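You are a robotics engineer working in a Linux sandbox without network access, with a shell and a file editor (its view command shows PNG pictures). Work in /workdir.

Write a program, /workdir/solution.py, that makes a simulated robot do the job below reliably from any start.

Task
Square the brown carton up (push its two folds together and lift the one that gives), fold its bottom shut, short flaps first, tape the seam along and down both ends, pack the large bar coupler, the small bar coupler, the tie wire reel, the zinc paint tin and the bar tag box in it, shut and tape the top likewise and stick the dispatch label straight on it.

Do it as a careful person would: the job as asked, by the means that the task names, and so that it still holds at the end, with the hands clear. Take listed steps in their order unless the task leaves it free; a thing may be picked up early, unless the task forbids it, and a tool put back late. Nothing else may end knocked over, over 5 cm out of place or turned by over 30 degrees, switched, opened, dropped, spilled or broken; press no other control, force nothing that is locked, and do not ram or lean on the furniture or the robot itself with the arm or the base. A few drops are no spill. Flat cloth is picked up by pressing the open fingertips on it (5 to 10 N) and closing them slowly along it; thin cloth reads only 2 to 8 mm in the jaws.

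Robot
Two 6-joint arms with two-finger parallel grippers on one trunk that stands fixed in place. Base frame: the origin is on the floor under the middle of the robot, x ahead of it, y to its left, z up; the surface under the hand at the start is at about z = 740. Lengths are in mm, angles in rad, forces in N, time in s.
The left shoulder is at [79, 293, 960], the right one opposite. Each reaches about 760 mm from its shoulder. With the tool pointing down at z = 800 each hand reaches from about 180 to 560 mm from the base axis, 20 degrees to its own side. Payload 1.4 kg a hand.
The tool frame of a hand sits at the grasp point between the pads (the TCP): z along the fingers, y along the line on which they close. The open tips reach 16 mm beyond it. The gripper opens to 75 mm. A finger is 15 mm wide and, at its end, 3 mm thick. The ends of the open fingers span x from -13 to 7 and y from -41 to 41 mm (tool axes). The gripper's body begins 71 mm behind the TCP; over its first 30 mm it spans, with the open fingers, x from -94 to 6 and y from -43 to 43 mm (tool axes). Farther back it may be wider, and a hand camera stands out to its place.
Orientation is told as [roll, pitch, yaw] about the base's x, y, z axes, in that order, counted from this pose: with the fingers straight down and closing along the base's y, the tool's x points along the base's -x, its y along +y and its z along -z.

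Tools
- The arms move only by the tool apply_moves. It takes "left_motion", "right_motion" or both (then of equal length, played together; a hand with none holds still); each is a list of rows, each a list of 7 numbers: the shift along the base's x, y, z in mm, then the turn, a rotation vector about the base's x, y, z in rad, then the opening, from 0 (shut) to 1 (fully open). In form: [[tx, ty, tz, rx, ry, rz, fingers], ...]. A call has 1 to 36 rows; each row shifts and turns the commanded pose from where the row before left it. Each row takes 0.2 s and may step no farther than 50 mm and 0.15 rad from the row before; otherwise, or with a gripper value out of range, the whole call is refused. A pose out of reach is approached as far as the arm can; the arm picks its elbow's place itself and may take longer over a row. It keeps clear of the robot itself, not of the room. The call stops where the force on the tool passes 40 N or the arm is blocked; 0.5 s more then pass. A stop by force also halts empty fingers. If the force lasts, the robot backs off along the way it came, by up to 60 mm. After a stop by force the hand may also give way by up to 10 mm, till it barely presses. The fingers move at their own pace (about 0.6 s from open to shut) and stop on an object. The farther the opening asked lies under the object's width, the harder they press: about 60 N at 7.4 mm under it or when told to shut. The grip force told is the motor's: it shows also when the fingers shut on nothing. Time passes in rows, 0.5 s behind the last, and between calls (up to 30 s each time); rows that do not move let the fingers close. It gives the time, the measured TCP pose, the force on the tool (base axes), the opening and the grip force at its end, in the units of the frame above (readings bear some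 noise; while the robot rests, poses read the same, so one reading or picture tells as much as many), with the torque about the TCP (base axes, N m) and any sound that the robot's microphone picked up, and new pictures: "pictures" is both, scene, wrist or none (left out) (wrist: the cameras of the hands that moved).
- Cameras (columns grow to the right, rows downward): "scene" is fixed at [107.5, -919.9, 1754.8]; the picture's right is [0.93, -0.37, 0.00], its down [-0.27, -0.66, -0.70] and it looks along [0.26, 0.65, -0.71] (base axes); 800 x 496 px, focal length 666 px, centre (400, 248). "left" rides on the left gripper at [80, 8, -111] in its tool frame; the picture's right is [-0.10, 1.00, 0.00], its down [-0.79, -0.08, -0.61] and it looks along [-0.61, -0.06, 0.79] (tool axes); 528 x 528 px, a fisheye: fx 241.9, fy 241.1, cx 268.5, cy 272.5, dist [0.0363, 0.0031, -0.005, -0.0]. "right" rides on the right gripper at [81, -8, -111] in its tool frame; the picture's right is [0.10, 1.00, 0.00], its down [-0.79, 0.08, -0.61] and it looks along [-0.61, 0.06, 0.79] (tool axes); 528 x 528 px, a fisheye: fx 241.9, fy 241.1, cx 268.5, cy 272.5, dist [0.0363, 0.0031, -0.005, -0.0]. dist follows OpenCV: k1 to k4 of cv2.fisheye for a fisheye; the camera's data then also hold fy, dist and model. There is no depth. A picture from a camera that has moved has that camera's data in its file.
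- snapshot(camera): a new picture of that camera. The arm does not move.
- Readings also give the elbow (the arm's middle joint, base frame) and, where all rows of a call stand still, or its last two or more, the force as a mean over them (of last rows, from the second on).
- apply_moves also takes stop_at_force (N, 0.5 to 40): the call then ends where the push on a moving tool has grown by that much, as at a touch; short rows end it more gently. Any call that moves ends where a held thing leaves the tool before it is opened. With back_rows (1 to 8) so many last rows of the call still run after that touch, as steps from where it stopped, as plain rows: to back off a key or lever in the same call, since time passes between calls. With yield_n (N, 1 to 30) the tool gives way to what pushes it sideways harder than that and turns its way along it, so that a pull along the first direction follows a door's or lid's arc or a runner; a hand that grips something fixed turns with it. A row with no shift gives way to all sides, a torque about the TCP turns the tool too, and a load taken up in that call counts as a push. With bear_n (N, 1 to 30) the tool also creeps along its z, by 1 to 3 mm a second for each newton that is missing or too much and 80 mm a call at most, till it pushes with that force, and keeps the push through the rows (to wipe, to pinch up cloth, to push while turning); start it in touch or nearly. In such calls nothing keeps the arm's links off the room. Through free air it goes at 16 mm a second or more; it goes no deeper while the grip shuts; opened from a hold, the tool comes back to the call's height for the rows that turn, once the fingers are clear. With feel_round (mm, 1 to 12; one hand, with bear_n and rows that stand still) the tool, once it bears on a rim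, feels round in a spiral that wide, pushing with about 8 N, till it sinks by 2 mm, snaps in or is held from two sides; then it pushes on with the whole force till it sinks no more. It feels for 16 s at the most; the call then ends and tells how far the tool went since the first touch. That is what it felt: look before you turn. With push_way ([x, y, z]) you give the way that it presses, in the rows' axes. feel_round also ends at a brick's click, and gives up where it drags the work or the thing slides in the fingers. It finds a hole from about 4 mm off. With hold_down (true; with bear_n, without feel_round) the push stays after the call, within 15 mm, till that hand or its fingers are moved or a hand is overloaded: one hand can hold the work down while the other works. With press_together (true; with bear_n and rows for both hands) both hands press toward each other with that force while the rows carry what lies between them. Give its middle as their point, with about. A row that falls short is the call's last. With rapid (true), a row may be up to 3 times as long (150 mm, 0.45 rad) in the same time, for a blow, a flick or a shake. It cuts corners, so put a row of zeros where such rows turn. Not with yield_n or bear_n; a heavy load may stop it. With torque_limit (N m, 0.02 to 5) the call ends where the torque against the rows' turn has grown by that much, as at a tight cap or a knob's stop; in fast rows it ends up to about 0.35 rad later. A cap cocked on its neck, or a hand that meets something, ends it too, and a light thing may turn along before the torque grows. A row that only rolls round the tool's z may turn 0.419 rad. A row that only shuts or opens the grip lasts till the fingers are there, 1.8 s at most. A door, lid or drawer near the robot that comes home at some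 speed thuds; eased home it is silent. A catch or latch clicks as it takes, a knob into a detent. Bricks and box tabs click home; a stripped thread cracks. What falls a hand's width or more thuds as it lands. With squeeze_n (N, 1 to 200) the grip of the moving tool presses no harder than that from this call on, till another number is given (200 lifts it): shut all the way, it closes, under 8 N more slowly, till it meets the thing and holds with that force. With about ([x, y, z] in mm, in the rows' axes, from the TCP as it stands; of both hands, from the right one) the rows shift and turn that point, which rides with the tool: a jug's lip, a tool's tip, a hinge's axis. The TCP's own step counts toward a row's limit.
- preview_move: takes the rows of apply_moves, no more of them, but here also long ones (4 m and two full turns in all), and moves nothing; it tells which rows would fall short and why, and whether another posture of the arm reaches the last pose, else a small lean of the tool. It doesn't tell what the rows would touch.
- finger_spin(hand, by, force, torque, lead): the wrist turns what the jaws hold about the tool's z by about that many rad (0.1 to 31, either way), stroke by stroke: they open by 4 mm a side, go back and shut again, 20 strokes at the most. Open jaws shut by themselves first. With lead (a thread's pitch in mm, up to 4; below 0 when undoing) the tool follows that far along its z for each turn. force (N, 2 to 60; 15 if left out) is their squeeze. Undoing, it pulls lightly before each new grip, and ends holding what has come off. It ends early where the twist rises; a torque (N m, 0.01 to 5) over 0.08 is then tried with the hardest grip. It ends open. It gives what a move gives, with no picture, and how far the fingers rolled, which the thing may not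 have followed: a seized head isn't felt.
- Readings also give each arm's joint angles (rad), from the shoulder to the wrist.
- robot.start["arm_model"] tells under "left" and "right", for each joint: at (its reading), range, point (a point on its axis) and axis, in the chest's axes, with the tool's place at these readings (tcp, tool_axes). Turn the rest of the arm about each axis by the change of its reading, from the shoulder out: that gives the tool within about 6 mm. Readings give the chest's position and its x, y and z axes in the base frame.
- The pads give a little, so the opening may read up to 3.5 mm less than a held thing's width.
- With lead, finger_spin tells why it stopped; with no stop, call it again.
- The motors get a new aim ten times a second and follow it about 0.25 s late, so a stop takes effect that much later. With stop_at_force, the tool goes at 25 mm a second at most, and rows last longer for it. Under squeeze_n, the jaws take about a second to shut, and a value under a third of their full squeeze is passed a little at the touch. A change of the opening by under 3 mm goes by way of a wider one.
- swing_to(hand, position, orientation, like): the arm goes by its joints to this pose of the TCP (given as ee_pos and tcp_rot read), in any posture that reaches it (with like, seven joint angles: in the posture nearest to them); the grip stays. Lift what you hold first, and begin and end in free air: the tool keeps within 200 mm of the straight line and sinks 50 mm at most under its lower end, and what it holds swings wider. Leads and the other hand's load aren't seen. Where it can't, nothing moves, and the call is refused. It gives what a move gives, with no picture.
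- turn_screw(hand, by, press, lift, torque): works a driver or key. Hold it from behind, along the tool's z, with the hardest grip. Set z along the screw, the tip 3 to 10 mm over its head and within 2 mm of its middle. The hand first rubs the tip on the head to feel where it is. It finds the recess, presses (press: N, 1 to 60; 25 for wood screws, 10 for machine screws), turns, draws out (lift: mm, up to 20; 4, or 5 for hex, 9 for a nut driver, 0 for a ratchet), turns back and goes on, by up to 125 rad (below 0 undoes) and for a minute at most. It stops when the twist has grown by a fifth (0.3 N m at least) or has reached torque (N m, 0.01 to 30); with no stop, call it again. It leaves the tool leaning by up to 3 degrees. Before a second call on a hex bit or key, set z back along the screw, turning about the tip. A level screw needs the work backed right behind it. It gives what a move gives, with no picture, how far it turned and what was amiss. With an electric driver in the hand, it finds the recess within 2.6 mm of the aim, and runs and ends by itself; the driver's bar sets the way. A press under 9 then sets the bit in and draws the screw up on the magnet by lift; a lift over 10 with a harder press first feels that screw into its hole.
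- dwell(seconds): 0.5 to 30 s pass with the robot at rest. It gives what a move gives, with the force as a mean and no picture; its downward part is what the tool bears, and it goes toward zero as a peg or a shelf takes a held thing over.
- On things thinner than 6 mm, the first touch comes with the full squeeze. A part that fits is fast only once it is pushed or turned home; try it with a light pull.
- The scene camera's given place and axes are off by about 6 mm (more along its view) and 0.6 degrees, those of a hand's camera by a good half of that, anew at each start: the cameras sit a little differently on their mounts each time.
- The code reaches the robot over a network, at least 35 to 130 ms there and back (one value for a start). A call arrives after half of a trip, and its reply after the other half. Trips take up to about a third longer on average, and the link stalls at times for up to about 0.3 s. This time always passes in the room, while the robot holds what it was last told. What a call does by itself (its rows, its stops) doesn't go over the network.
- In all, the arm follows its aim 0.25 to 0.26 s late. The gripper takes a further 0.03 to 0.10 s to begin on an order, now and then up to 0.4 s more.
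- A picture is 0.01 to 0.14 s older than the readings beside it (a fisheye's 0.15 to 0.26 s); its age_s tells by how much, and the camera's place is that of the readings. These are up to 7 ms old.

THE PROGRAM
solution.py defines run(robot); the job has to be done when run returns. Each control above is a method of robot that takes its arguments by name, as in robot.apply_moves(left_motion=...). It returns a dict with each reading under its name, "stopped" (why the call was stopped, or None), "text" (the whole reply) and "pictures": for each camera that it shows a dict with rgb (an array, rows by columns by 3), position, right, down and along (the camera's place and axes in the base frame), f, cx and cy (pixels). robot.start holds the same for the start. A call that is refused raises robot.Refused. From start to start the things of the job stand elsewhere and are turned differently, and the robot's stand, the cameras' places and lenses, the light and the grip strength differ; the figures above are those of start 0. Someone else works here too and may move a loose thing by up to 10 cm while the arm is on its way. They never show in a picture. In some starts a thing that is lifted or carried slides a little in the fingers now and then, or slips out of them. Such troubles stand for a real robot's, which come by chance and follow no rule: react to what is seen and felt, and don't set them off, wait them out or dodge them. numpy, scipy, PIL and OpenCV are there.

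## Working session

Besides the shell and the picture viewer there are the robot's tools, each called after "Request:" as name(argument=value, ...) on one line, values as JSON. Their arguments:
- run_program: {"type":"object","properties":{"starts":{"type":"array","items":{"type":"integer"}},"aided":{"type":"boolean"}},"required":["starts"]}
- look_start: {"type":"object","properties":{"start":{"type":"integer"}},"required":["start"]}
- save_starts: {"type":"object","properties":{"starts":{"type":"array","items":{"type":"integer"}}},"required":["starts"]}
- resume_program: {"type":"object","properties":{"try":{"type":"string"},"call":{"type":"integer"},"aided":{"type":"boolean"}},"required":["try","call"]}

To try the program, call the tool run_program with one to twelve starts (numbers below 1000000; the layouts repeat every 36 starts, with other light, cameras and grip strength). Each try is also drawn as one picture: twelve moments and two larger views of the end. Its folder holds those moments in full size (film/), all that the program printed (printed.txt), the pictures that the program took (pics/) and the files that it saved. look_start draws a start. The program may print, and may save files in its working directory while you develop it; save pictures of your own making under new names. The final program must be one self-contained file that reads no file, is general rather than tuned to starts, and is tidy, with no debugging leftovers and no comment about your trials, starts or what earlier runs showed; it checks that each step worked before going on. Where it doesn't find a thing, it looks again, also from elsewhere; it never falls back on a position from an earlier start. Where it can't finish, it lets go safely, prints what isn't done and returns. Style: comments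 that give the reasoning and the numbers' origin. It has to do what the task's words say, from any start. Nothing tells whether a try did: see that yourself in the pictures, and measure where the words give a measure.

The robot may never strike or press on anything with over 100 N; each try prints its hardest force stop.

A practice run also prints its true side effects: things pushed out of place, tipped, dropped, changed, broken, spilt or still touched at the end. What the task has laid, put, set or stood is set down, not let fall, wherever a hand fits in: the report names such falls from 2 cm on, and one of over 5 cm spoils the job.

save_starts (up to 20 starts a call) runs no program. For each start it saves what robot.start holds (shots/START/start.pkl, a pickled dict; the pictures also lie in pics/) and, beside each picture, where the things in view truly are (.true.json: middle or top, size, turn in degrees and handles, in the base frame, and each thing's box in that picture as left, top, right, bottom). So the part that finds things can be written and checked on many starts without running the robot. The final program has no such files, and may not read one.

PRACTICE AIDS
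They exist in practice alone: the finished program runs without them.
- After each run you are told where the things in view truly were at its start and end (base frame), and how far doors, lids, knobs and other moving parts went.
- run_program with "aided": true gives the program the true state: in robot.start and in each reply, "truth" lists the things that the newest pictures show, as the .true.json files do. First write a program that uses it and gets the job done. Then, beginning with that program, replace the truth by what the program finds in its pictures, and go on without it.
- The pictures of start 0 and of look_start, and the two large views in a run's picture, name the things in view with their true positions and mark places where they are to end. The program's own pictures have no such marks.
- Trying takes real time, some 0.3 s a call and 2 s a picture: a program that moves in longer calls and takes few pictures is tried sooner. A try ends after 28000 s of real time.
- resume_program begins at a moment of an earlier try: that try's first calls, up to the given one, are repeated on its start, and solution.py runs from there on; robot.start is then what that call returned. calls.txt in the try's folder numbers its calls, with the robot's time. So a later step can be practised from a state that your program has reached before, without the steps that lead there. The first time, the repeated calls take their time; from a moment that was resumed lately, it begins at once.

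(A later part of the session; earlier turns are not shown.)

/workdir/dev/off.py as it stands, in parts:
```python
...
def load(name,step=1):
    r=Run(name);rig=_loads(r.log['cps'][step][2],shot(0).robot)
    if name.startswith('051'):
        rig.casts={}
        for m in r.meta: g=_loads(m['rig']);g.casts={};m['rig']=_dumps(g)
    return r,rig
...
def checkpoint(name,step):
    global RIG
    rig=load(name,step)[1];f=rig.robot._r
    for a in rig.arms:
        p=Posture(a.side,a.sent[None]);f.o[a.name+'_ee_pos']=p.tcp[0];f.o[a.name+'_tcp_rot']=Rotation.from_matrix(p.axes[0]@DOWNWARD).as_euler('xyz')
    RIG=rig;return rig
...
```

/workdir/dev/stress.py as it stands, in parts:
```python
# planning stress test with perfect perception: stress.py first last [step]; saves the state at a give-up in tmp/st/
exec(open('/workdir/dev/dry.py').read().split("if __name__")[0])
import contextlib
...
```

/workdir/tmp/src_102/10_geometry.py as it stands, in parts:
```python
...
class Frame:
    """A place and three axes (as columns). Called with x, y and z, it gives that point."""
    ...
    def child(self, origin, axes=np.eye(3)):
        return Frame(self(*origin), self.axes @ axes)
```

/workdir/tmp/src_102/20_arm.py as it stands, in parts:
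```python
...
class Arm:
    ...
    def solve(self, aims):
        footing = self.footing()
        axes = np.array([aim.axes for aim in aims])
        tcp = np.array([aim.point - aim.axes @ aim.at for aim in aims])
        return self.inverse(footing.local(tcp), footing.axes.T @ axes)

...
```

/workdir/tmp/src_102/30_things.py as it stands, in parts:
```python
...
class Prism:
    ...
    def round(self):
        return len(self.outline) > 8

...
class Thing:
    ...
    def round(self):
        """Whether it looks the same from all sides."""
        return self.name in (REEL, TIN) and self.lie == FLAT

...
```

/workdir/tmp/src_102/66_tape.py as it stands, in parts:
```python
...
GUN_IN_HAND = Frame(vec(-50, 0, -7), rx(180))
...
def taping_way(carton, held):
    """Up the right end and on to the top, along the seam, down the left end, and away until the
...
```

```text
truly, parts that move: brown carton left bottom flap turns from 90 (shut) to 0 (open) degrees: 0 at the start, 0 to 164.3 on the way, 90 at the end; brown carton front bottom flap turns from 90 (shut) to 0 (open) degrees: 0 at the start, -1.4 to 90.3 on the way, 90.3 at the end; brown carton back bottom flap turns from 90 (shut) to 0 (open) degrees: 0 at the start, 0 to 90.3 on the way, 90.1 at the end; brown carton left wall turns from 90 (shut) to 0 (open) degrees: 2 at the start, 2 to 135 on the way, 88.3 at the end; brown carton back wall turns from 90 (shut) to 0 (open) degrees: 178 at the start, 45 to 178 on the way, 91.7 at the end; brown carton left top flap turns from 90 (shut) to 0 (open) degrees: 0 at the start, 0 to 0 on the way, 0 at the end; brown carton front top flap turns from 90 (shut) to 0 (open) degrees: 0 at the start, -0.2 to 1.3 on the way, 0.7 at the end; brown carton back top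 flap turns from 90 (shut) to 0 (open) degrees: 0 at the start, 0 to 1.3 on the way, 1.3 at the end
square the carton up: a finger has come down on the tie wire reel
square the carton up: stopped in row 15 (right hand): the arm was blocked; the commanded pose is now the measured one
tape the bottom: the tape gun has slipped out of the fingers
tape the bottom: the tape gun has slipped out of the fingers
tape the bottom: the tape gun has slipped out of the fingers
tape the bottom: the right hand cannot reach
tape the bottom: the right hand cannot reach
tape the bottom: the right hand cannot reach
tape the bottom: the left camera cannot get a view
tape the bottom: the right hand cannot reach
clearing away: the right arm finds no free way
clearing away: the right arm finds no free way
clearing away: right hand out of reach, approached as far as the arm can: row 5 (row 5: the arm would meet the other arm; short by 27.0 mm and 0.052 rad)
Not done: tape the bottom; turn the carton over; pack the large bar coupler; pack the small bar coupler; pack the tie wire reel; pack the zinc paint tin; pack the bar tag box; fold the top in; tape the top; lay the label on; press the label down

start 140: the program ran to its end; ended at 1202 s after 586 calls; force stops 0; side effects: none; picture: runs/102_start140/film.png
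truly, at the start (base frame, mm): brown carton middle [347.0, -67.0, 742.0], turned -58.0 degrees; large bar coupler middle [263.0, 195.0, 756.0], turned 112.0 degrees; brown carton inside top [309.0, -90.0, 828.0], turned -58.0 degrees; small bar coupler middle [361.0, 141.0, 753.0], turned -83.0 degrees; tie wire reel middle [448.0, 210.0, 755.0], turned 38.0 degrees; zinc paint tin middle [333.0, 336.0, 760.0], turned -60.0 degrees; bar tag box middle [520.0, 325.0, 755.0], turned -84.0 degrees; dispatch label middle [548.0, 205.0, 815.0], turned -89.0 degrees; brown carton left bottom flap middle [252.0, -84.0, 749.0], turned to 0.0 degrees (shut 90.0, open 0.0); brown carton left wall middle [329.0, -37.0, 749.0], turned to 2.0 degrees (shut 90.0, open 0.0); brown carton front bottom flap middle [267.0, -116.0, 742.0], turned to 0.0 degrees (shut 90.0, open 0.0); brown carton left top flap middle [405.0, 11.0, 749.0], turned to 0.0 degrees (shut 90.0, open 0.0); brown carton front top flap middle [427.0, -17.0, 742.0], turned to 0.0 degrees (shut 90.0, open 0.0); brown carton back bottom flap middle [357.0, -260.0, 752.0], turned to 0.0 degrees (shut 90.0, open 0.0); label feeder middle [574.0, 205.0, 777.0], turned -89.0 degrees; brown carton back wall middle [437.0, -211.0, 752.0], turned to 178.0 degrees (shut 90.0, open 0.0)
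truly, at the end (base frame, mm): brown carton middle [555.0, -114.0, 792.0], turned -83.0 degrees; dispatch label middle [434.0, -135.0, 845.0], turned -172.0 degrees; brown carton right top flap middle [479.0, -204.0, 839.0], turned to 89.8 degrees (shut 90.0, open 0.0); brown carton back top flap middle [426.0, -132.0, 843.0], turned to 90.1 degrees (shut 90.0, open 0.0)
truly, parts that move: brown carton left bottom flap turns from 90 (shut) to 0 (open) degrees: 0 at the start, 0 to 163.7 on the way, 89.7 at the end; brown carton left wall turns from 90 (shut) to 0 (open) degrees: 2 at the start, 2 to 135 on the way, 89.4 at the end; brown carton front bottom flap turns from 90 (shut) to 0 (open) degrees: 0 at the start, -3.6 to 90.3 on the way, 90 at the end; brown carton left top flap turns from 90 (shut) to 0 (open) degrees: 0 at the start, 0 to 163.3 on the way, 89.8 at the end; brown carton front top flap turns from 90 (shut) to 0 (open) degrees: 0 at the start, 0 to 90.3 on the way, 90.1 at the end; brown carton back bottom flap turns from 90 (shut) to 0 (open) degrees: 0 at the start, -3.3 to 90.3 on the way, 90 at the end; brown carton back wall turns from 90 (shut) to 0 (open) degrees: 178 at the start, 45 to 178 on the way, 90.6 at the end; brown carton back top flap turns from 90 (shut) to 0 (open) degrees: 0 at the start, -0.1 to 90.3 on the way, 90.1 at the end
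pack the small bar coupler: the small bar coupler has slipped out of the fingers
tape the top: the gun is not back in its place
tape the top: stopped in row 24 (right hand): the arm was blocked; the commanded pose is now the measured one
All done.
```

View /workdir/runs/102_start120/film.png

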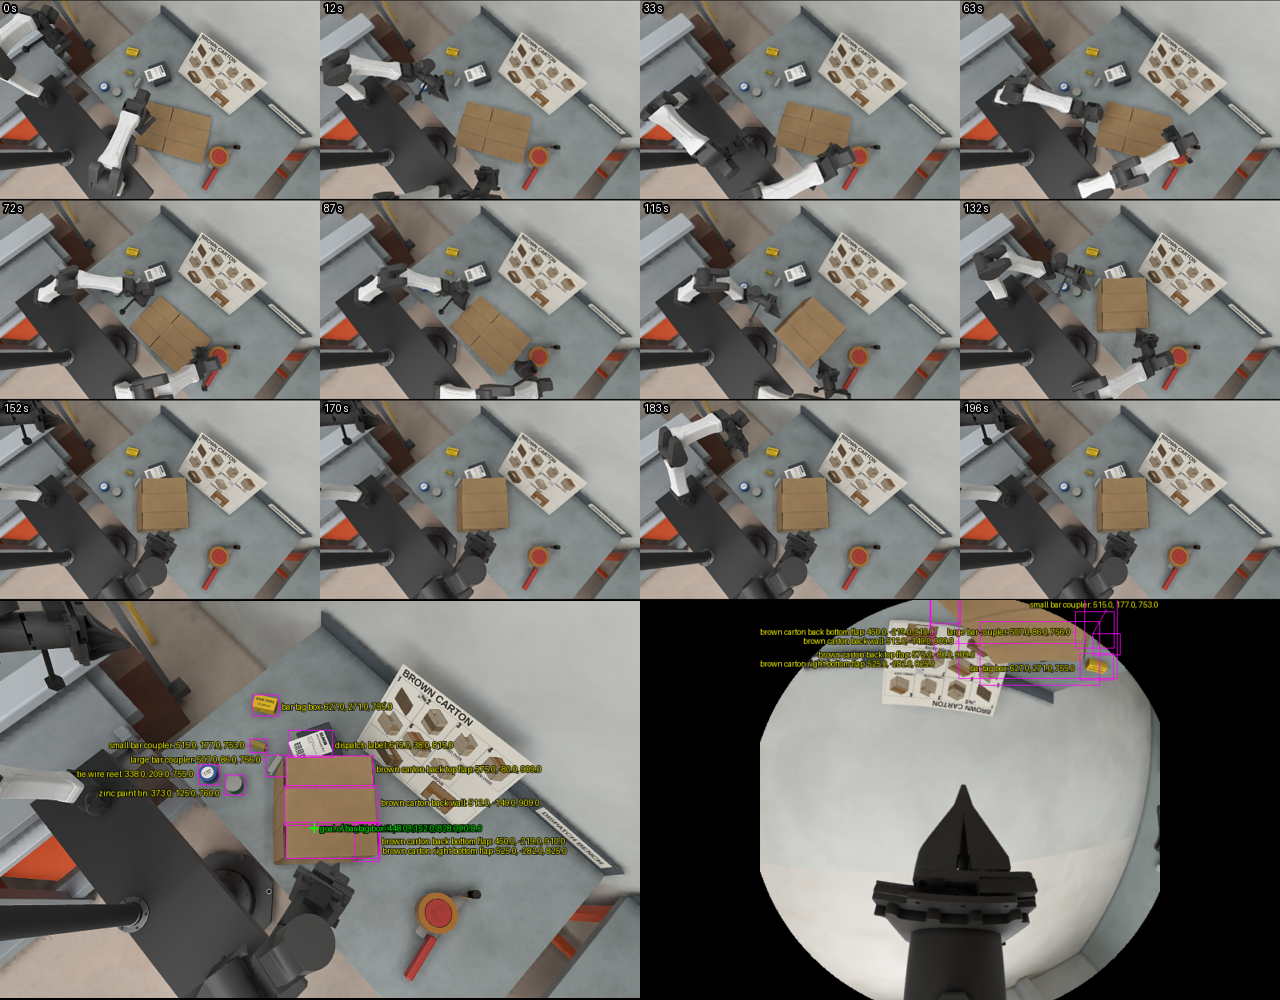

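View /workdir/runs/102_start136/film.png

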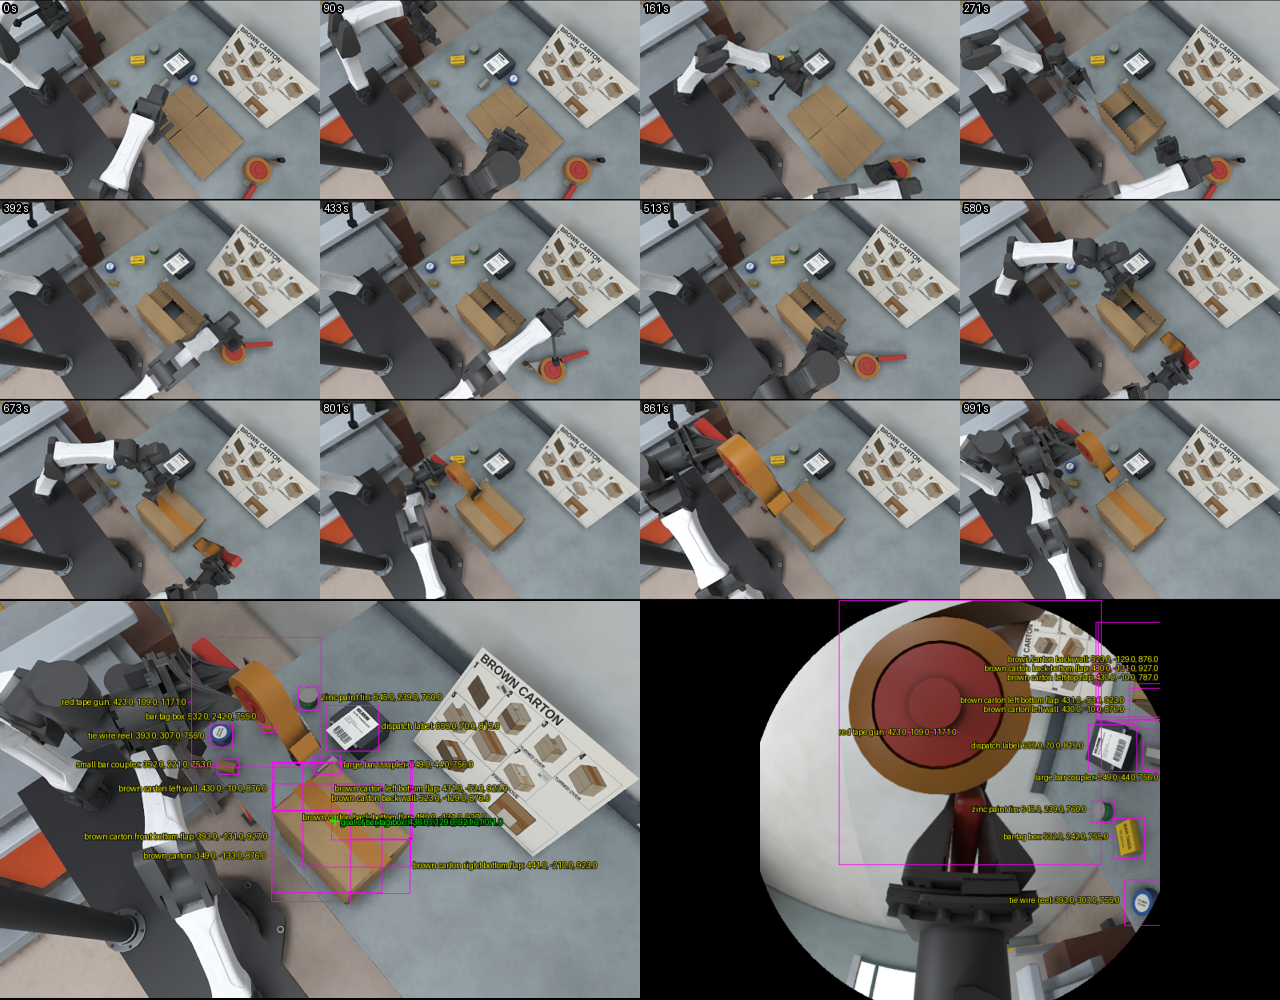

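```bash
cd /workdir; sed -n 97,165p src/66_tape.py; sed -n 256,470p src/66_tape.py
```

```text
def swung(gun, angle):
    """The gun after its handle has been pushed round. It turns about the far rim of its hub."""
    middle = gun.frame.world(LIES[gun.lie] @ vec(140, 26, 0))
    place = middle + rz(angle) @ (gun.frame.origin - middle)
    return replace(gun, x=place[0], y=place[1], yaw=gun.yaw + angle)


def gun_grip(gun):
    """When the gun lies on its back, its side plate covers the handle from 45 mm on."""
    return GUN_IN_HAND.child((23 * (gun.lie != FLAT), 0, 0))


def at_gun(gun, held, gap=48.0):
    return Aim(gun.frame(*GUN_CENTRE), gun.frame.axes @ held.axes.T, gap, at=held.world(GUN_CENTRE))


def gun_way(gun, skew):
    """The wrist cannot roll far enough to face the handle squarely. So the open fingers come
    down astride it at a `skew`, and swing it round by that much."""
    grip, spot = at_gun(swung(gun, skew), gun_grip(gun)), gun_grip(gun).local(ZERO)
    astride = grip.shifted(gun.frame(*spot) - swung(gun, skew).frame(*spot)).but(gap=FULL_GAP)
    return [astride.shifted(70 * UP), astride.shifted(35 * UP), astride, grip, grip.shifted(45 * UP)]


SKEWS = [(skew,) for skew in range(-40, 61, 2)]
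AT_GUN = {"ignore": (GUN,), "touch": ("bench", "carton upper")}


def locate_gun(rig, views):
    """The gun belongs where it was first seen from close by, or where someone else has put it."""
    known, gun = rig.things[GUN], locate(rig, GUN, views)
    if rig.gun_home is None or (at_home(rig, known) and apart(known, gun) > 35 and not rig.attempt):
        rig.gun_home = gun


def at_home(rig, gun):
    """Three quarters of what the task allows."""
    return (gun.lie == FLAT and apart(gun, rig.gun_home) < 38
            and abs(wrap(gun.yaw - rig.gun_home.yaw)) < 22)


def handy(rig, gun):
    """Whether the right hand can take the gun there in the grip for taping."""
    return rig.rate(rig.right, [gun_way(gun, *skew) for skew in SKEWS], beside=False, **AT_GUN).max() > 7


def handy_places(rig, gun):
    """Places to the right of the carton where the gun can be taken without a skew."""
    places = [replace(gun, x=x, y=y, yaw=yaw, foot=BENCH) for x in range(180, 520, 30)
              for y in range(-720, -300, 30) for yaw in (-120, -90, 45, 60, 75, 90)]
    points = np.array([np.vstack([prism.hull()[::5] for prism in place.prisms()]) for place in places])
    room = np.min([shape.distance(points).min(1) for shape in rig.obstacles((GUN,))], 0)
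    places = [place for place in itertools.compress(places, room > 25)
              if rig.bench.distance(place.frame.world(vec((-40, 0, 0), (200, 0, 0)))).max() < -15]
    if len(places) < 2:
        raise Setback("there is no place to lay the gun")
    room = rig.rate(rig.right, [gun_way(place, 0) for place in places], beside=False, **AT_GUN)
    merits = room - [apart(gun, place) / 40 + abs(wrap(gun.yaw - place.yaw)) / 30 for place in places]
    return [places[i] for i in np.argsort(-merits)[:40]]


def slanted(gun, spin, pitch):
    """A grip on the handle that does for carrying only. Spun round, the fingers have their broad
    side toward the roll, and must keep further from it."""
    axes = rz(spin) @ ry(pitch) @ rx(180)
    behind = gun_grip(gun).origin[0] + spin / 12 + abs(pitch) / 5
    return Frame(behind * axes[0] - vec(0, 0, 5), axes.T)


def fetch_gun(rig):
    """Get the gun into the grip for taping, however it lies or is held."""
    right = rig.right

    def way(_, skew):
        return gun_way(rig.things[GUN], skew)

    if right.load and norm(turn_between(right.load.frame.axes, GUN_IN_HAND.axes)) > 0.17:
        move_gun(rig, handy_places(rig, right.load.thing))
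    if not right.load:
        topple_gun(rig)
        if not handy(rig, rig.things[GUN]):
            move_gun(rig, handy_places(rig, rig.things[GUN]))
        skew, = line_up(rig, partial(locate_gun, rig), way, SKEWS, [right], lambda skew: 2 * abs(skew),
                        least=4, **AT_GUN)[right]
        print("  gun", skew)  # DEV
        aims = way(right, skew)
        take(rig, right, GUN, SIZES[GUN][1], gun_grip(rig.things[GUN]), aims[1:-1], aims[-1])
    if right.load.thing.lie == ON_BACK:
        turn_gun_over(rig)


def turn_gun_over(rig):
    """The gun has been picked up from its back. The left hand takes the end of the handle, and
    rolls it over while the right hand lets go. At this place the gun hangs as steeply as both
    wrists allow, so that its weight does not twist it out of the fingers."""
    left, right = rig.arms
    gun, place = replace(right.load.thing, lie=FLAT), vec(305, 120, 972)
    grip = Aim(place, pointing(40, 0, -32), at=GUN_IN_HAND(50, 0, 0))
    ends = [Aim(place, pointing(-50, 58, roll), at=vec(-3, 0, 94)) for roll in (-90, 0, 90)]
    first = grip.but(at=right.load.frame(50, 0, 0))
    park(rig, left)
    rig.travel({right: first}, pace=0.6)
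    rig.travel({left: ends[0].back(50).but(gap=50)})
    rig.settle(left, right)
    rig.move({left: [ends[0].but(gap=50)]}, 45)
    peek("right", "left")  # DEV
    hand_on(rig, right, gun, Frame(vec(-3, 0, 44), ry(-90)))
    rig.move({left: ends[:1], right: [first.back(60).but(gap=50)]}, 45)
    rig.move({left: ends[1:], right: [grip.back(60).but(gap=50)]})
    rig.settle(left, right)
    peek("right", "left")  # DEV
    rig.move({right: [grip.but(gap=50)]}, 45)
    hand_on(rig, left, gun, GUN_IN_HAND)
    rig.move({right: [grip], left: [ends[-1].back(50).but(gap=50)]}, 45)


def hand_on(rig, giver, gun, held):
    """The other hand shuts on the gun before this one opens."""
    taker = rig.other(giver)
    rig.grasp(taker, gun, SIZES[GUN][1], held)
    giver.load = None
    rig.move({giver: [giver.aim], taker: [taker.aim]})  # the weight passes over
    rig.grip(giver, 50)


def check_gun(rig):
    """See by its roll of tape how the gun lies in the hand: it may slide or tilt on the pads."""
    right, load = rig.right, rig.right.load

    def slid(x):
        return Frame(vec(x[0], 0, x[1]), ry(x[2])).child(load.frame.origin, load.frame.axes)
    result = fit([view.place(rig, loads_hide=False) for view in look(rig, "right")],
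                 lambda x: load.thing.prisms(right.tool.child(slid(x).origin, slid(x).axes))[1:2],
                 (12, 4, 3), 22, spacing=6)
    print("  in hand", result.x, result.support)  # DEV
    if result.support < 0.5:
        return_gun(rig)
        raise Setback("the gun has turned in the fingers")
    right.load = replace(load, frame=slid(result.x))


def lay_gun(rig, place):
    """Lay the gun down from the grip for taping, and with the open fingers swing it into place."""
    right = rig.right
    skew, = rig.best(right, partial(gun_way, place), SKEWS, lambda skew: 2 * abs(skew), **AT_GUN)
    above, _, astride, grip, lifted = gun_way(place, skew)
    laid = at_gun(swung(place, skew), right.load.frame)
    # The handle has play between the fingers, and the arm gives as it pushes.
    play = (np.clip(skew, -10, 10) + skew / 2) * place.frame.axes[:, 1]
    rig.travel({right: lifted.but(gap=0)}, pace=0.6)
    put(rig, right, place, [lifted, laid], [grip, astride.shifted(play).but(gap=grip.gap), astride, above])


def return_gun(rig):
    """Lay the gun where it belongs, from the hand or from wherever it lies, and see that it is."""
    right, home = rig.right, rig.gun_home
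    gun = rig.things.get(GUN)
    if right.load or (not at_home(rig, gun) and (gun.lie != FLAT or handy(rig, home))):
        fetch_gun(rig)
        lay_gun(rig, home if handy(rig, home) else handy_places(rig, home)[0])
    if not at_home(rig, rig.things[GUN]):
        move_gun(rig, [home])
    gun = locate(rig, GUN, look(rig, "right", "scene"))
    print("  gun back", I([apart(gun, home), gun.yaw - home.yaw]))  # DEV
    if not at_home(rig, gun):
        raise Setback("the gun is not back in its place")


def roll(rig, aims):
    """Lead the roller through the aims while the left hand holds the carton."""
    left, right = rig.arms
    rig.move({right: aims, left: [resisting(left.aim, aim) for aim in aims]}, 30)
    if not aims[-1].force.any():
        rig.settle(right)
    if norm(right.lag) > 15:
        raise Setback("the roller has left its way")
    print("  roller", I(rig.carton.frame.local(right.tool(*right.aim.at))))  # DEV


def check_tape(rig):
    """Look for tape, which is twice as warm in colour as card, on the seam and both ends."""
    frame, views = rig.carton.frame, look(rig, "scene")
    for where, normal, spots in (
            ("right end", -frame.axes[:, 1], [(0, -LENGTH / 2 - CARD, z) for z in (22, 32, 42)]),
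            ("left end", frame.axes[:, 1], [(0, LENGTH / 2 + CARD, z) for z in (22, 32, 42)]),
            ("seam", UP, [(x, y, LONG_RIM + 2) for x in (-8, 8) for y in range(-112, 113, 14)])):
        spots = frame.world(np.array(spots))
        for _ in range(4):
            good = [view for view in views if view.sees(spots).all()
                    and (unit(view.frame.origin - spots) @ normal).min() > 0.3]
            if any((view.colours(view.project(spots)[None])[..., 0] > 0.76).all() for view in good):
                break
            views = look_afresh(rig, spots.mean(0), normal)
        else:
            raise Setback(f"there is no tape on the {where}")


def run_gun(rig):
    """Hold the long flaps shut and run the gun over the seam and both ends."""
    left, right = rig.arms
    crease_long_flaps(rig)
    if not right.load:
        put_right(rig, folding=False)
    fetch_gun(rig)
    rig.travel({right: taping_way(rig.carton, right.load.frame)[0][0]}, pace=0.6)
    chosen = line_up(rig, partial(locate_carton, rig),
                     lambda _, *choice: shutting_way(rig.carton, *choice), SHUTTING_CHOICES, [left],
                     flattening_cost, ignore=("carton",))[left]
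    print("  shut", chosen)  # DEV
    check_gun(rig)
    rig.move({left: shutting_way(rig.carton, *chosen)[:1]})
    rig.settle(left, within=2.5)
    rig.maybe = rig.carton, replace(rig.carton, upper=SHUT)
    rig.move({left: shutting_way(rig.carton, *chosen)}, 50)
    carton = rig.note(rig.maybe[1])
    *first, middle, corner, end, away = taping_way(carton, right.load.frame)
    steady = plan_steadying(rig, [*corner[::2], end[-1], *end[1:3]])
    for part in first:
        roll(rig, part)
    rig.move({left: [left.aim.eased(), left.aim.eased().shifted(60 * UP)]})
    rig.travel({left: PARKED["left"]})
    rig.move({right: middle}, 45)
    rig.travel({left: steady[0]}, berth=12)
    rig.move({left: steady}, 50)
    for part in (corner, end):
        roll(rig, part)
    rig.move({left: steady[::-1]})
    rig.travel({left: PARKED["left"]}, berth=12)
    rig.move({right: away}, 60)


def carry_back(rig):
    """Carry the gun low and nearly flat over the carton's top. The shorter way leads round behind
    the carton, where no hand could pick it up again."""
    carton, right = rig.carton, rig.right
    way = [Aim(carton.frame(0, along, LONG_RIM + high), pointing(carton.yaw + heading, dip, roll),
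               at=right.load.centre)
           for along, high, heading, dip, roll in ((190, 115, 15, 30, -75), (100, 75, 20, 62, -90),
                                                   (-90, 65, 5, 76, -90), (-330, 65, -15, 76, -90))]
    print("  carry back", I(rig.rate(right, [[aim] for aim in way])))  # DEV
    if rig.rate(right, [way])[0] > 3:
        rig.move({right: way}, 120)


def tape(rig):
    """Shut the long flaps of the upper mouth, tape them, and put the gun back."""
    if not rig.tape_laid:
        run_gun(rig)
        rig.tape_laid = True
        carry_back(rig)
    return_gun(rig)
    rig.tape_laid = False
    check_tape(rig)
```

```bash
cd /workdir; cat dev/b.py | head -30; grep -n "def peek" -B1 -A8 dev/tail.py; grep -n "TRUTH" dev/tail.py | head; sed -n 15,50p src/66_tape.py; python3 - <<'E'
import json
t=json.load(open('/workdir/shots/32/pics/000_scene.true.json'))
print([x for x in t['things'] if 'left wall' in x['name']])
E
cat > tmp/t1.py <<'E'
__name__='x'
exec(open('/workdir/dev/dry.py').read())
rig=checkpoint('097_start1001',4)
c=replace(rig.carton,x=436,y=-131,yaw=3,corner=90,upper=SHUT)
for x in [(0,0,0),(15,0,0),(-15,0,0),(25,0,0),(-25,0,0),(0,0,5),(0,0,-5),(0,0,9),(0,0,-9),(0,0,14),(0,0,-14),(0,8,0),(0,-8,0)]:
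    h=Frame(vec(x[0],0,x[1]),ry(x[2])).child(GUN_IN_HAND.origin,GUN_IN_HAND.axes)
    print(x,[round(float(rig.right.solve(p)[1].min()),2) for p in taping_way(c,h)])
E
python3 tmp/t1.py; grep -h "in hand" runs/097_*/printed.txt | cut -c1-60 | head -24
```

```text
#!/usr/bin/env python3
"""b.py final | b.py [-x extra.py] [-r rundir step] [-u upto] [-v]"""
import sys,glob,pickle,zlib,base64
a=sys.argv[1:]
s='\n\n'.join(open(f).read() for f in sorted(glob.glob('/workdir/src/*.py')))
if 'final' in a: s=''.join(l for l in s.splitlines(True) if not l.rstrip().endswith('# DEV'))
else:
    s+=open('/workdir/dev/tail.py').read()
    if '-v' in a: s+='VERBOSE=True\n'
    if '-t' in a: s+=f'LIMIT={a[a.index("-t")+1]}\n'
    if '-a' in a: s+=f'ATTEMPTS={a[a.index("-a")+1]}\n'
    if '-s' in a: s+=f'SPAN={a[a.index("-s")+1]}\n'
    if '-u' in a: s+=f'UPTO={a[a.index("-u")+1]}\n'
    for i in [i for i,x in enumerate(a) if x in('-r','-m')]:  # -r run step | -m run view step
        L=pickle.load(open(f'/workdir/runs/{a[i+1]}/log.pkl','rb'))
        if a[i]=='-r': cp=L['cps'][int(a[i+2])]
        else: m=L['views'][int(a[i+2])];cp=(int(a[i+3]),m['call'],m['rig'],m['truth'])
        s+=f'RESUMES.append(({a[i]=="-m"},{base64.b64encode(zlib.compress(pickle.dumps(cp)))!r}))\n';print('resume',a[i+1],'call',cp[1])
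    if '-x' in a: s+=open(a[a.index('-x')+1]).read()
open('/workdir/solution.py','w').write(s);compile(s,'solution.py','exec')
53-    d=rz(c['yaw']+90)[:,0];d*=np.sign(d@(vec(*c['centre'])-RIG.carton.frame.origin));return I([*(vec(*c['centre'])-86.7*d)[:2],wrap(c['yaw']+90,180),c['tilt']])
54:def peek(*cams):
55-    look(RIG,*(cams or['scene']));c=TRUTH.get('brown carton',{});print('      truth',true_carton(),hinges())
56-def failed(rig,e):
57-    print('SETBACK',rig.robot.n,e,[f'{x.name}:{x.lineno}' for x in traceback.extract_tb(e.__traceback__)[1:]]);tell(rig);peek('left','right','scene');sys.stdout.flush()
58-def run(robot):
59-    global RIG,UPTO
60-    so=sys.stdout;sys.stdout=f=open('out.txt','w');cps={};t0=time.time()
61-    try:
62-        broken=False
15:TRUTH={};T0=time.time();LIMIT=900
20:        for t in o.get('truth') or []: TRUTH[t['name'].replace('brown carton ','')]=dict(t,call=s.n)
46:    VIEWS.append(dict(camera=camera,call=rig.robot.n,pos=np.array(picture['position']),sum=int(s.rgb[::7,::7].sum()),rig=_dumps(rig),truth=dict(TRUTH)))
49:    return ' '.join(f"{''.join(w[0] for w in n.split())}={t['now']:.0f}{'' if t['call']>=RIG.robot.n-3 else '?'}" for n,t in sorted(TRUTH.items(),key=lambda a:a[0].split()[::-1]) if 'now' in t)
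51:    c=TRUTH.get('brown carton')
55:    look(RIG,*(cams or['scene']));c=TRUTH.get('brown carton',{});print('      truth',true_carton(),hinges())
66:            UPTO=min(UPTO,first+SPAN);TRUTH.update(tr);tap=Tap(robot,n);rig=_loads(blob,tap)
72:            cps[i]=(i,tap.n,_dumps(rig),dict(TRUTH))
82:        pickle.dump(dict(cps=cps,views=VIEWS,fric=FRIC,truth=TRUTH),open('log.pkl','wb'));f.close();sys.stdout=so
def on_seam(carton, held, way, slope, push=0.0, off=0.0):
    """The gun's roller so far along its way from right to left. At a `slope` of 90 degrees the
    gun's nose points down, at 0 to the right."""
    level = np.clip(way, -CORNER_IN, CORNER_IN)
    bend = np.clip((way - level) / CORNER_RADIUS, -math.pi / 2, math.pi / 2)
    surface = carton.frame.child((0, level, LONG_RIM + CARD / 2 - 6), about(0, -bend))
    return Aim(surface(0, way - level - bend * CORNER_RADIUS, CORNER_RADIUS + off),
               carton.frame.axes @ pointing(0, 0, slope - 90) @ rx(180) @ held.axes.T,
               force=-push * surface.axes[:, 2], at=held.world(ROLLER))


def taping_way(carton, held):
    """Up the right end and on to the top, along the seam, down the left end, and away until the
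    tape parts, 100 mm from where it sticks. It sticks from some 4 N on. The roller is lifted round
    the corners, where the long flaps' ends would catch it."""
    def high(*rows):
        return [on_seam(carton, held, *row) for row in rows]

    def low(*rows):
        """With the hand between the robot's beam below and the left arm above. At over 22
        degrees the blade would scrape the left wall."""
        rises = [880 - on_seam(carton, held, way, 0).point[2] for way, *_ in rows]
        return [on_seam(carton, held, way, np.clip(rise / 3, -12, 22), *rest)
                for rise, (way, *rest) in zip(rises, rows)]
    top, side = CORNER_IN - 8, CORNER_OUT + 4
    last = TAPE_END + 7  # at this end no tail of tape lies ahead of the roller
    corner = [(top, 0), *[(way, 0, 5) for way in np.linspace(top + 5, side - 3, 6)], (side, 0, 4)]
    return (high((-TAPE_END, 106, 0, 40), (-TAPE_END, 106, 0, 6)),
            high((-TAPE_END, 106), (-TAPE_END, 106, 5), (-side + 3, 106, 5),
                 *[(-way, np.interp(way, (top, side), (95, 106)), 0, 5) for way, *_ in corner[::-1]]),
            high((-top, 95), (-top, 95, 5), (-70, 87, 5)),
            high((0, 50, 5), (50, 15, 5)) + low((top - 10, 5)),
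            low((top + 2, 5), *corner),
            low((side,), (side, 6), (last, 6), (last,), (TAPE_END - 10, 0, 35)),
            high((CORNER_OUT + 15, 30, 0, 70), (CORNER_OUT - 6, 45, 0, 92)))

[{'name': 'brown carton left wall', 'centre': [329.0, -37.0, 749.0], 'moves': 'turns', 'axis': [-0.85, -0.53, 0.0], 'pivot': [373.0, -109.0, 750.0], 'now': 2.0, 'shut_open': [90.0, 0.0], 'box': [404, 267, 490, 357]}]
(0, 0, 0) [0.45, 0.44, 0.63, 0.3, 0.3, 0.3, 0.37]
(15, 0, 0) [0.49, 0.49, 0.68, 0.3, 0.3, 0.2, 0.33]
(-15, 0, 0) [0.41, 0.4, 0.58, 0.3, 0.3, 0.3, 0.38]
(25, 0, 0) [0.52, 0.52, 0.72, 0.3, 0.3, -0.13, 0.12]
(-25, 0, 0) [0.38, 0.37, 0.54, 0.3, 0.3, 0.3, 0.39]
(0, 0, 5) [0.38, 0.37, 0.55, 0.32, 0.33, 0.33, 0.45]
(0, 0, -5) [0.52, 0.52, 0.72, 0.25, 0.25, 0.17, 0.17]
(0, 0, 9) [0.34, 0.33, 0.49, 0.34, 0.34, 0.34, 0.52]
(0, 0, -9) [0.59, 0.58, 0.79, 0.2, 0.19, -0.16, -0.22]
(0, 0, 14) [0.15, 0.17, 0.42, 0.35, 0.36, 0.36, 0.6]
(0, 0, -14) [0.68, 0.67, 0.89, 0.09, -0.01, -0.28, -0.46]
(0, 8, 0) [0.42, 0.42, 0.61, 0.3, 0.3, 0.3, 0.36]
(0, -8, 0) [0.47, 0.47, 0.65, 0.3, 0.3, 0.3, 0.39]
```

```bash
cd /workdir; cat src/62_turn.py
```

```text
# ---------------------------------------------------------------------------------------------
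# Carrying and turning the carton
# ---------------------------------------------------------------------------------------------

HANG = 60.0  # so far above its centre of gravity the carton hangs, between two fingertips


def tipped(carton):
    """The carton after a quarter turn away from the robot."""
    if carton.lying:
        return replace(carton, lying=False)
    return replace(carton, lying=True, corner=180 - carton.corner,
                   upper=carton.lower, lower=carton.upper)


def pivot(carton, arm, offset):
    """The point of an end wall that lies by `offset` from the centre of gravity. Shutting the
    flaps at one mouth moves that centre by 14 mm toward the other."""
    wall = carton.wall(arm.name)
    shift = 14 * (carton.lower == SHUT) - 14 * (carton.upper == SHUT)
    # A little toward the sharp corners, the tips press the carton square instead of flat.
    aside = 0.45 * (90 - carton.corner)
    return wall.world(vec(CARD / 2 + 2, aside, shift) + (offset @ wall.axes) * (0, 1, 1))


def swinging_place(rig, goal):
    """Where the carton swings round, counted from its goal. As it swings, its far lower edge
    sweeps out by up to 60 mm, and must not come to rest on the feeder to its left."""
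    aside, ahead = vec(0, min(rig.carton.y - goal.y, 0), 0), 60 * goal.ground.axes[:, 0]
    crowded = rig.carton.lying and room_around(rig, goal.changed(aside + ahead), (*GOODS, "board")) < 0
    return aside - 0.8 * ahead * crowded


def carrying_way(carton, goal, swing, arm, first, second, dip, roll):
    """Take the carton by its ends, lift it and set it down as `goal`. Taken on the side that is to
    come up, it swings round by its own weight, at `swing` from the goal. `first` and `second` are
    the fingers' headings."""
    outward = [arm.side * each.ground.axes[:, 1] for each in (carton, goal)]
    tips = carton.lying != goal.lying
    hang = HANG if tips else 18  # with the flaps folded in, there is no card higher up
    start = pivot(carton, arm, hang * (-carton.ground.axes[:, 0] if tips else UP))
    take = Aim(start, pointing(carton.yaw - arm.side * first, dip, roll))
    put = Aim(pivot(goal, arm, hang * UP), pointing(goal.yaw - arm.side * second, dip, roll))
    high = BENCH + math.hypot(tips * (start[2] - BENCH), put.point[2] - BENCH) + 15
    over = put.shifted((high - put.point[2]) * UP)
    return [take.shifted(30 * outward[0]), take, take.shifted((15 + 15 * tips) * UP),
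            over.shifted(swing), over, put, put.shifted(30 * outward[1])]


def carrying_choices(carton, goal, arm):
    """Those with which nothing but a corner of the tips touches the wall."""
    def clear(each, heading, dip, roll):
        axes, normal = pointing(each.yaw - arm.side * heading, dip, roll), each.wall(arm.name).axes[:, 0]
        return headroom(axes, normal) > 6 and -normal @ axes[:, 2] < cos(12)
    headings = range(30, 111, 10)
    return [(first, second, dip, roll) for dip in (5, 15, 25, 35) for roll in range(-180, 180, 30)
            for second in headings if clear(goal, second, dip, roll)
            for first in headings if abs(first - second) < 35 and clear(carton, first, dip, roll)]


def carry(rig, place, tip):
    """Bring the carton to a place (x, y, yaw), with or without a quarter turn."""
    def there(carton):
        return replace(carton, x=place[0], y=place[1], yaw=place[2])

    def goal():
        return replace(there(tipped(rig.carton) if tip else rig.carton), corner=90)

    def way(arm, *choice):
        return carrying_way(rig.carton, goal(), swing, arm, *choice)

    def room(gone):
        ways = [way(rig.left, *choice) for choice in carrying_choices(rig.carton, goal(), rig.left)[::5]]
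        return min(room_around(rig, goal(), gone) - berth_for_goods(goal()),
                   rig.rate(rig.left, ways, ignore=("carton", *gone), beside=False).max() - 4)

    swing = swinging_place(rig, goal())
    print("  swing", I(swing))  # DEV
    make_room(rig, room, goal())
    chosen = line_up(rig, partial(locate_carton, rig), way,
                     lambda arm: carrying_choices(rig.carton, goal(), arm), rig.arms,
                     lambda first, second, dip, roll: (abs(first - 75) + abs(second - 75) + dip) / 8,
                     ignore=("carton", *[good.name for good in rig.packed]), beside=False)
    print("  carry", chosen.values())  # DEV
    ways = {arm: way(arm, *chosen[arm]) for arm in rig.arms}
    rig.move({arm: ways[arm][:1] for arm in rig.arms})
    rig.settle(*rig.arms, within=3)
    # The carton weighs 1.1 N, and a tip slides on card at about half of what it presses with.
    weight = 1.1 + sum(WEIGHTS[good.name] for good in rig.packed)
    held = {arm: [aim.but(force=(3.5 + 1.35 * weight) * unit(facing.point - aim.point) + weight / 2 * UP)
                  for aim, facing in zip(ways[arm], ways[rig.other(arm)])] for arm in rig.arms}
    rig.maybe = there(rig.carton), goal()
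    rig.move({arm: [ways[arm][1], held[arm][1]] for arm in rig.arms}, 35)
    rig.move({arm: held[arm][2:5] for arm in rig.arms}, 50)
    rig.move({arm: [held[arm][5], *ways[arm][5:]] for arm in rig.arms}, 30)
    rig.note(goal())
    locate_carton(rig, look(rig, "left", "right"), rig.maybe[0])


def berth_for_goods(carton):
    """Where the carton stays for packing, a hand must still fit in beside it."""
    return 30 if not carton.lying and carton.lower == SHUT else 10


def workable(rig, carton, room, folding=True):
    """Whether the hands have so much room to fold and tape the carton where it stands."""
    carton, taper = replace(carton, corner=90, upper=OPEN), copy.copy(rig.right)
    taper.load, depths = Thing(GUN, 0, 0, 0).taken(GUN_IN_HAND), {"left": 155, "right": 135}
    tasks = [(taper, [sum(taping_way(carton, GUN_IN_HAND), [])]),
             (rig.left, [shutting_way(carton, 60, 35)[::5]])]
    if folding:
        tasks += [(rig.left, [long_flap_way(carton, side, dip, 79 - 15 * carton.taped)[::2]
                              for dip in (-6, 6, 18)]) for side in SIDES[2:]]
        tasks += [(arm, [short_flap_way(carton, depths, arm, *choice)[::3]])
                  for arm, choice in zip(rig.arms, ((85, 30, 82), (60, 22, 15)))]
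    return all(rig.rate(arm, ways, ignore=("carton", GUN, *GOODS), beside=False).max() > room
               for arm, ways in tasks)


def work_place(rig, carton):
    """Where the carton, lying or standing as given, is best worked on. By the arms' ranges that is
    a little to the right of the middle, and further out for the lower work on its top."""
    wish = replace(carton, x=440 + 20 * (berth_for_goods(carton) > 10), y=-137, yaw=6, corner=90)
    changes = sorted(itertools.product(range(-45, 46, 15), range(-40, 41, 8), (-4, 0, 4)),
                     key=lambda change: norm(change * vec(0.5, 1, 4)))
    for room in (10, 2):
        found = []
        for change in changes:
            place, cost = wish.changed(change), norm(change * vec(0.5, 1, 4))
            if found and cost > min(found)[0]:
                break
            if (room_around(rig, place, GOODS) > room + 3
                    and rig.bench.distance(place.ground.origin) < -WIDTH / 2 - 25):
                cost += 22 * (room_around(rig, place, (FEEDER,)) < berth_for_goods(place))
                if (not found or cost < min(found)[0]) and (place.lying or workable(rig, place, room)):
                    found.append((cost, place.x, place.y, place.yaw))
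        if found:
            print("  place", room, I(min(found)))  # DEV
            return min(found)[1:]
    raise Setback("there is no place where both hands can work on the carton")


def tip_over(rig):
    carry(rig, work_place(rig, tipped(rig.carton)), True)


def put_right(rig, folding=True):
    """Bring the carton back if it has been pushed out of the hands' range."""
    if not workable(rig, rig.carton, 0 if folding else 3, folding):
        carry(rig, work_place(rig, rig.carton), False)


def stand_up(rig):
    """A quarter turn brings the mouth that is to be the bottom up, where it can be folded."""
    if rig.carton.lying and rig.carton.corner < 68 - 2 * rig.attempt:
        square_up(rig)
    if rig.carton.lying:
        tip_over(rig)
    if rig.carton.lying:
        raise Setback("the carton fell back")


def turn_over(rig):
    """Two quarter turns bring the taped bottom down."""
    for _ in range(2):
        if rig.carton.lying or rig.carton.upper == SHUT:
            tip_over(rig)
    if rig.carton.lying or rig.carton.lower != SHUT:
        raise Setback("the carton fell back")
```

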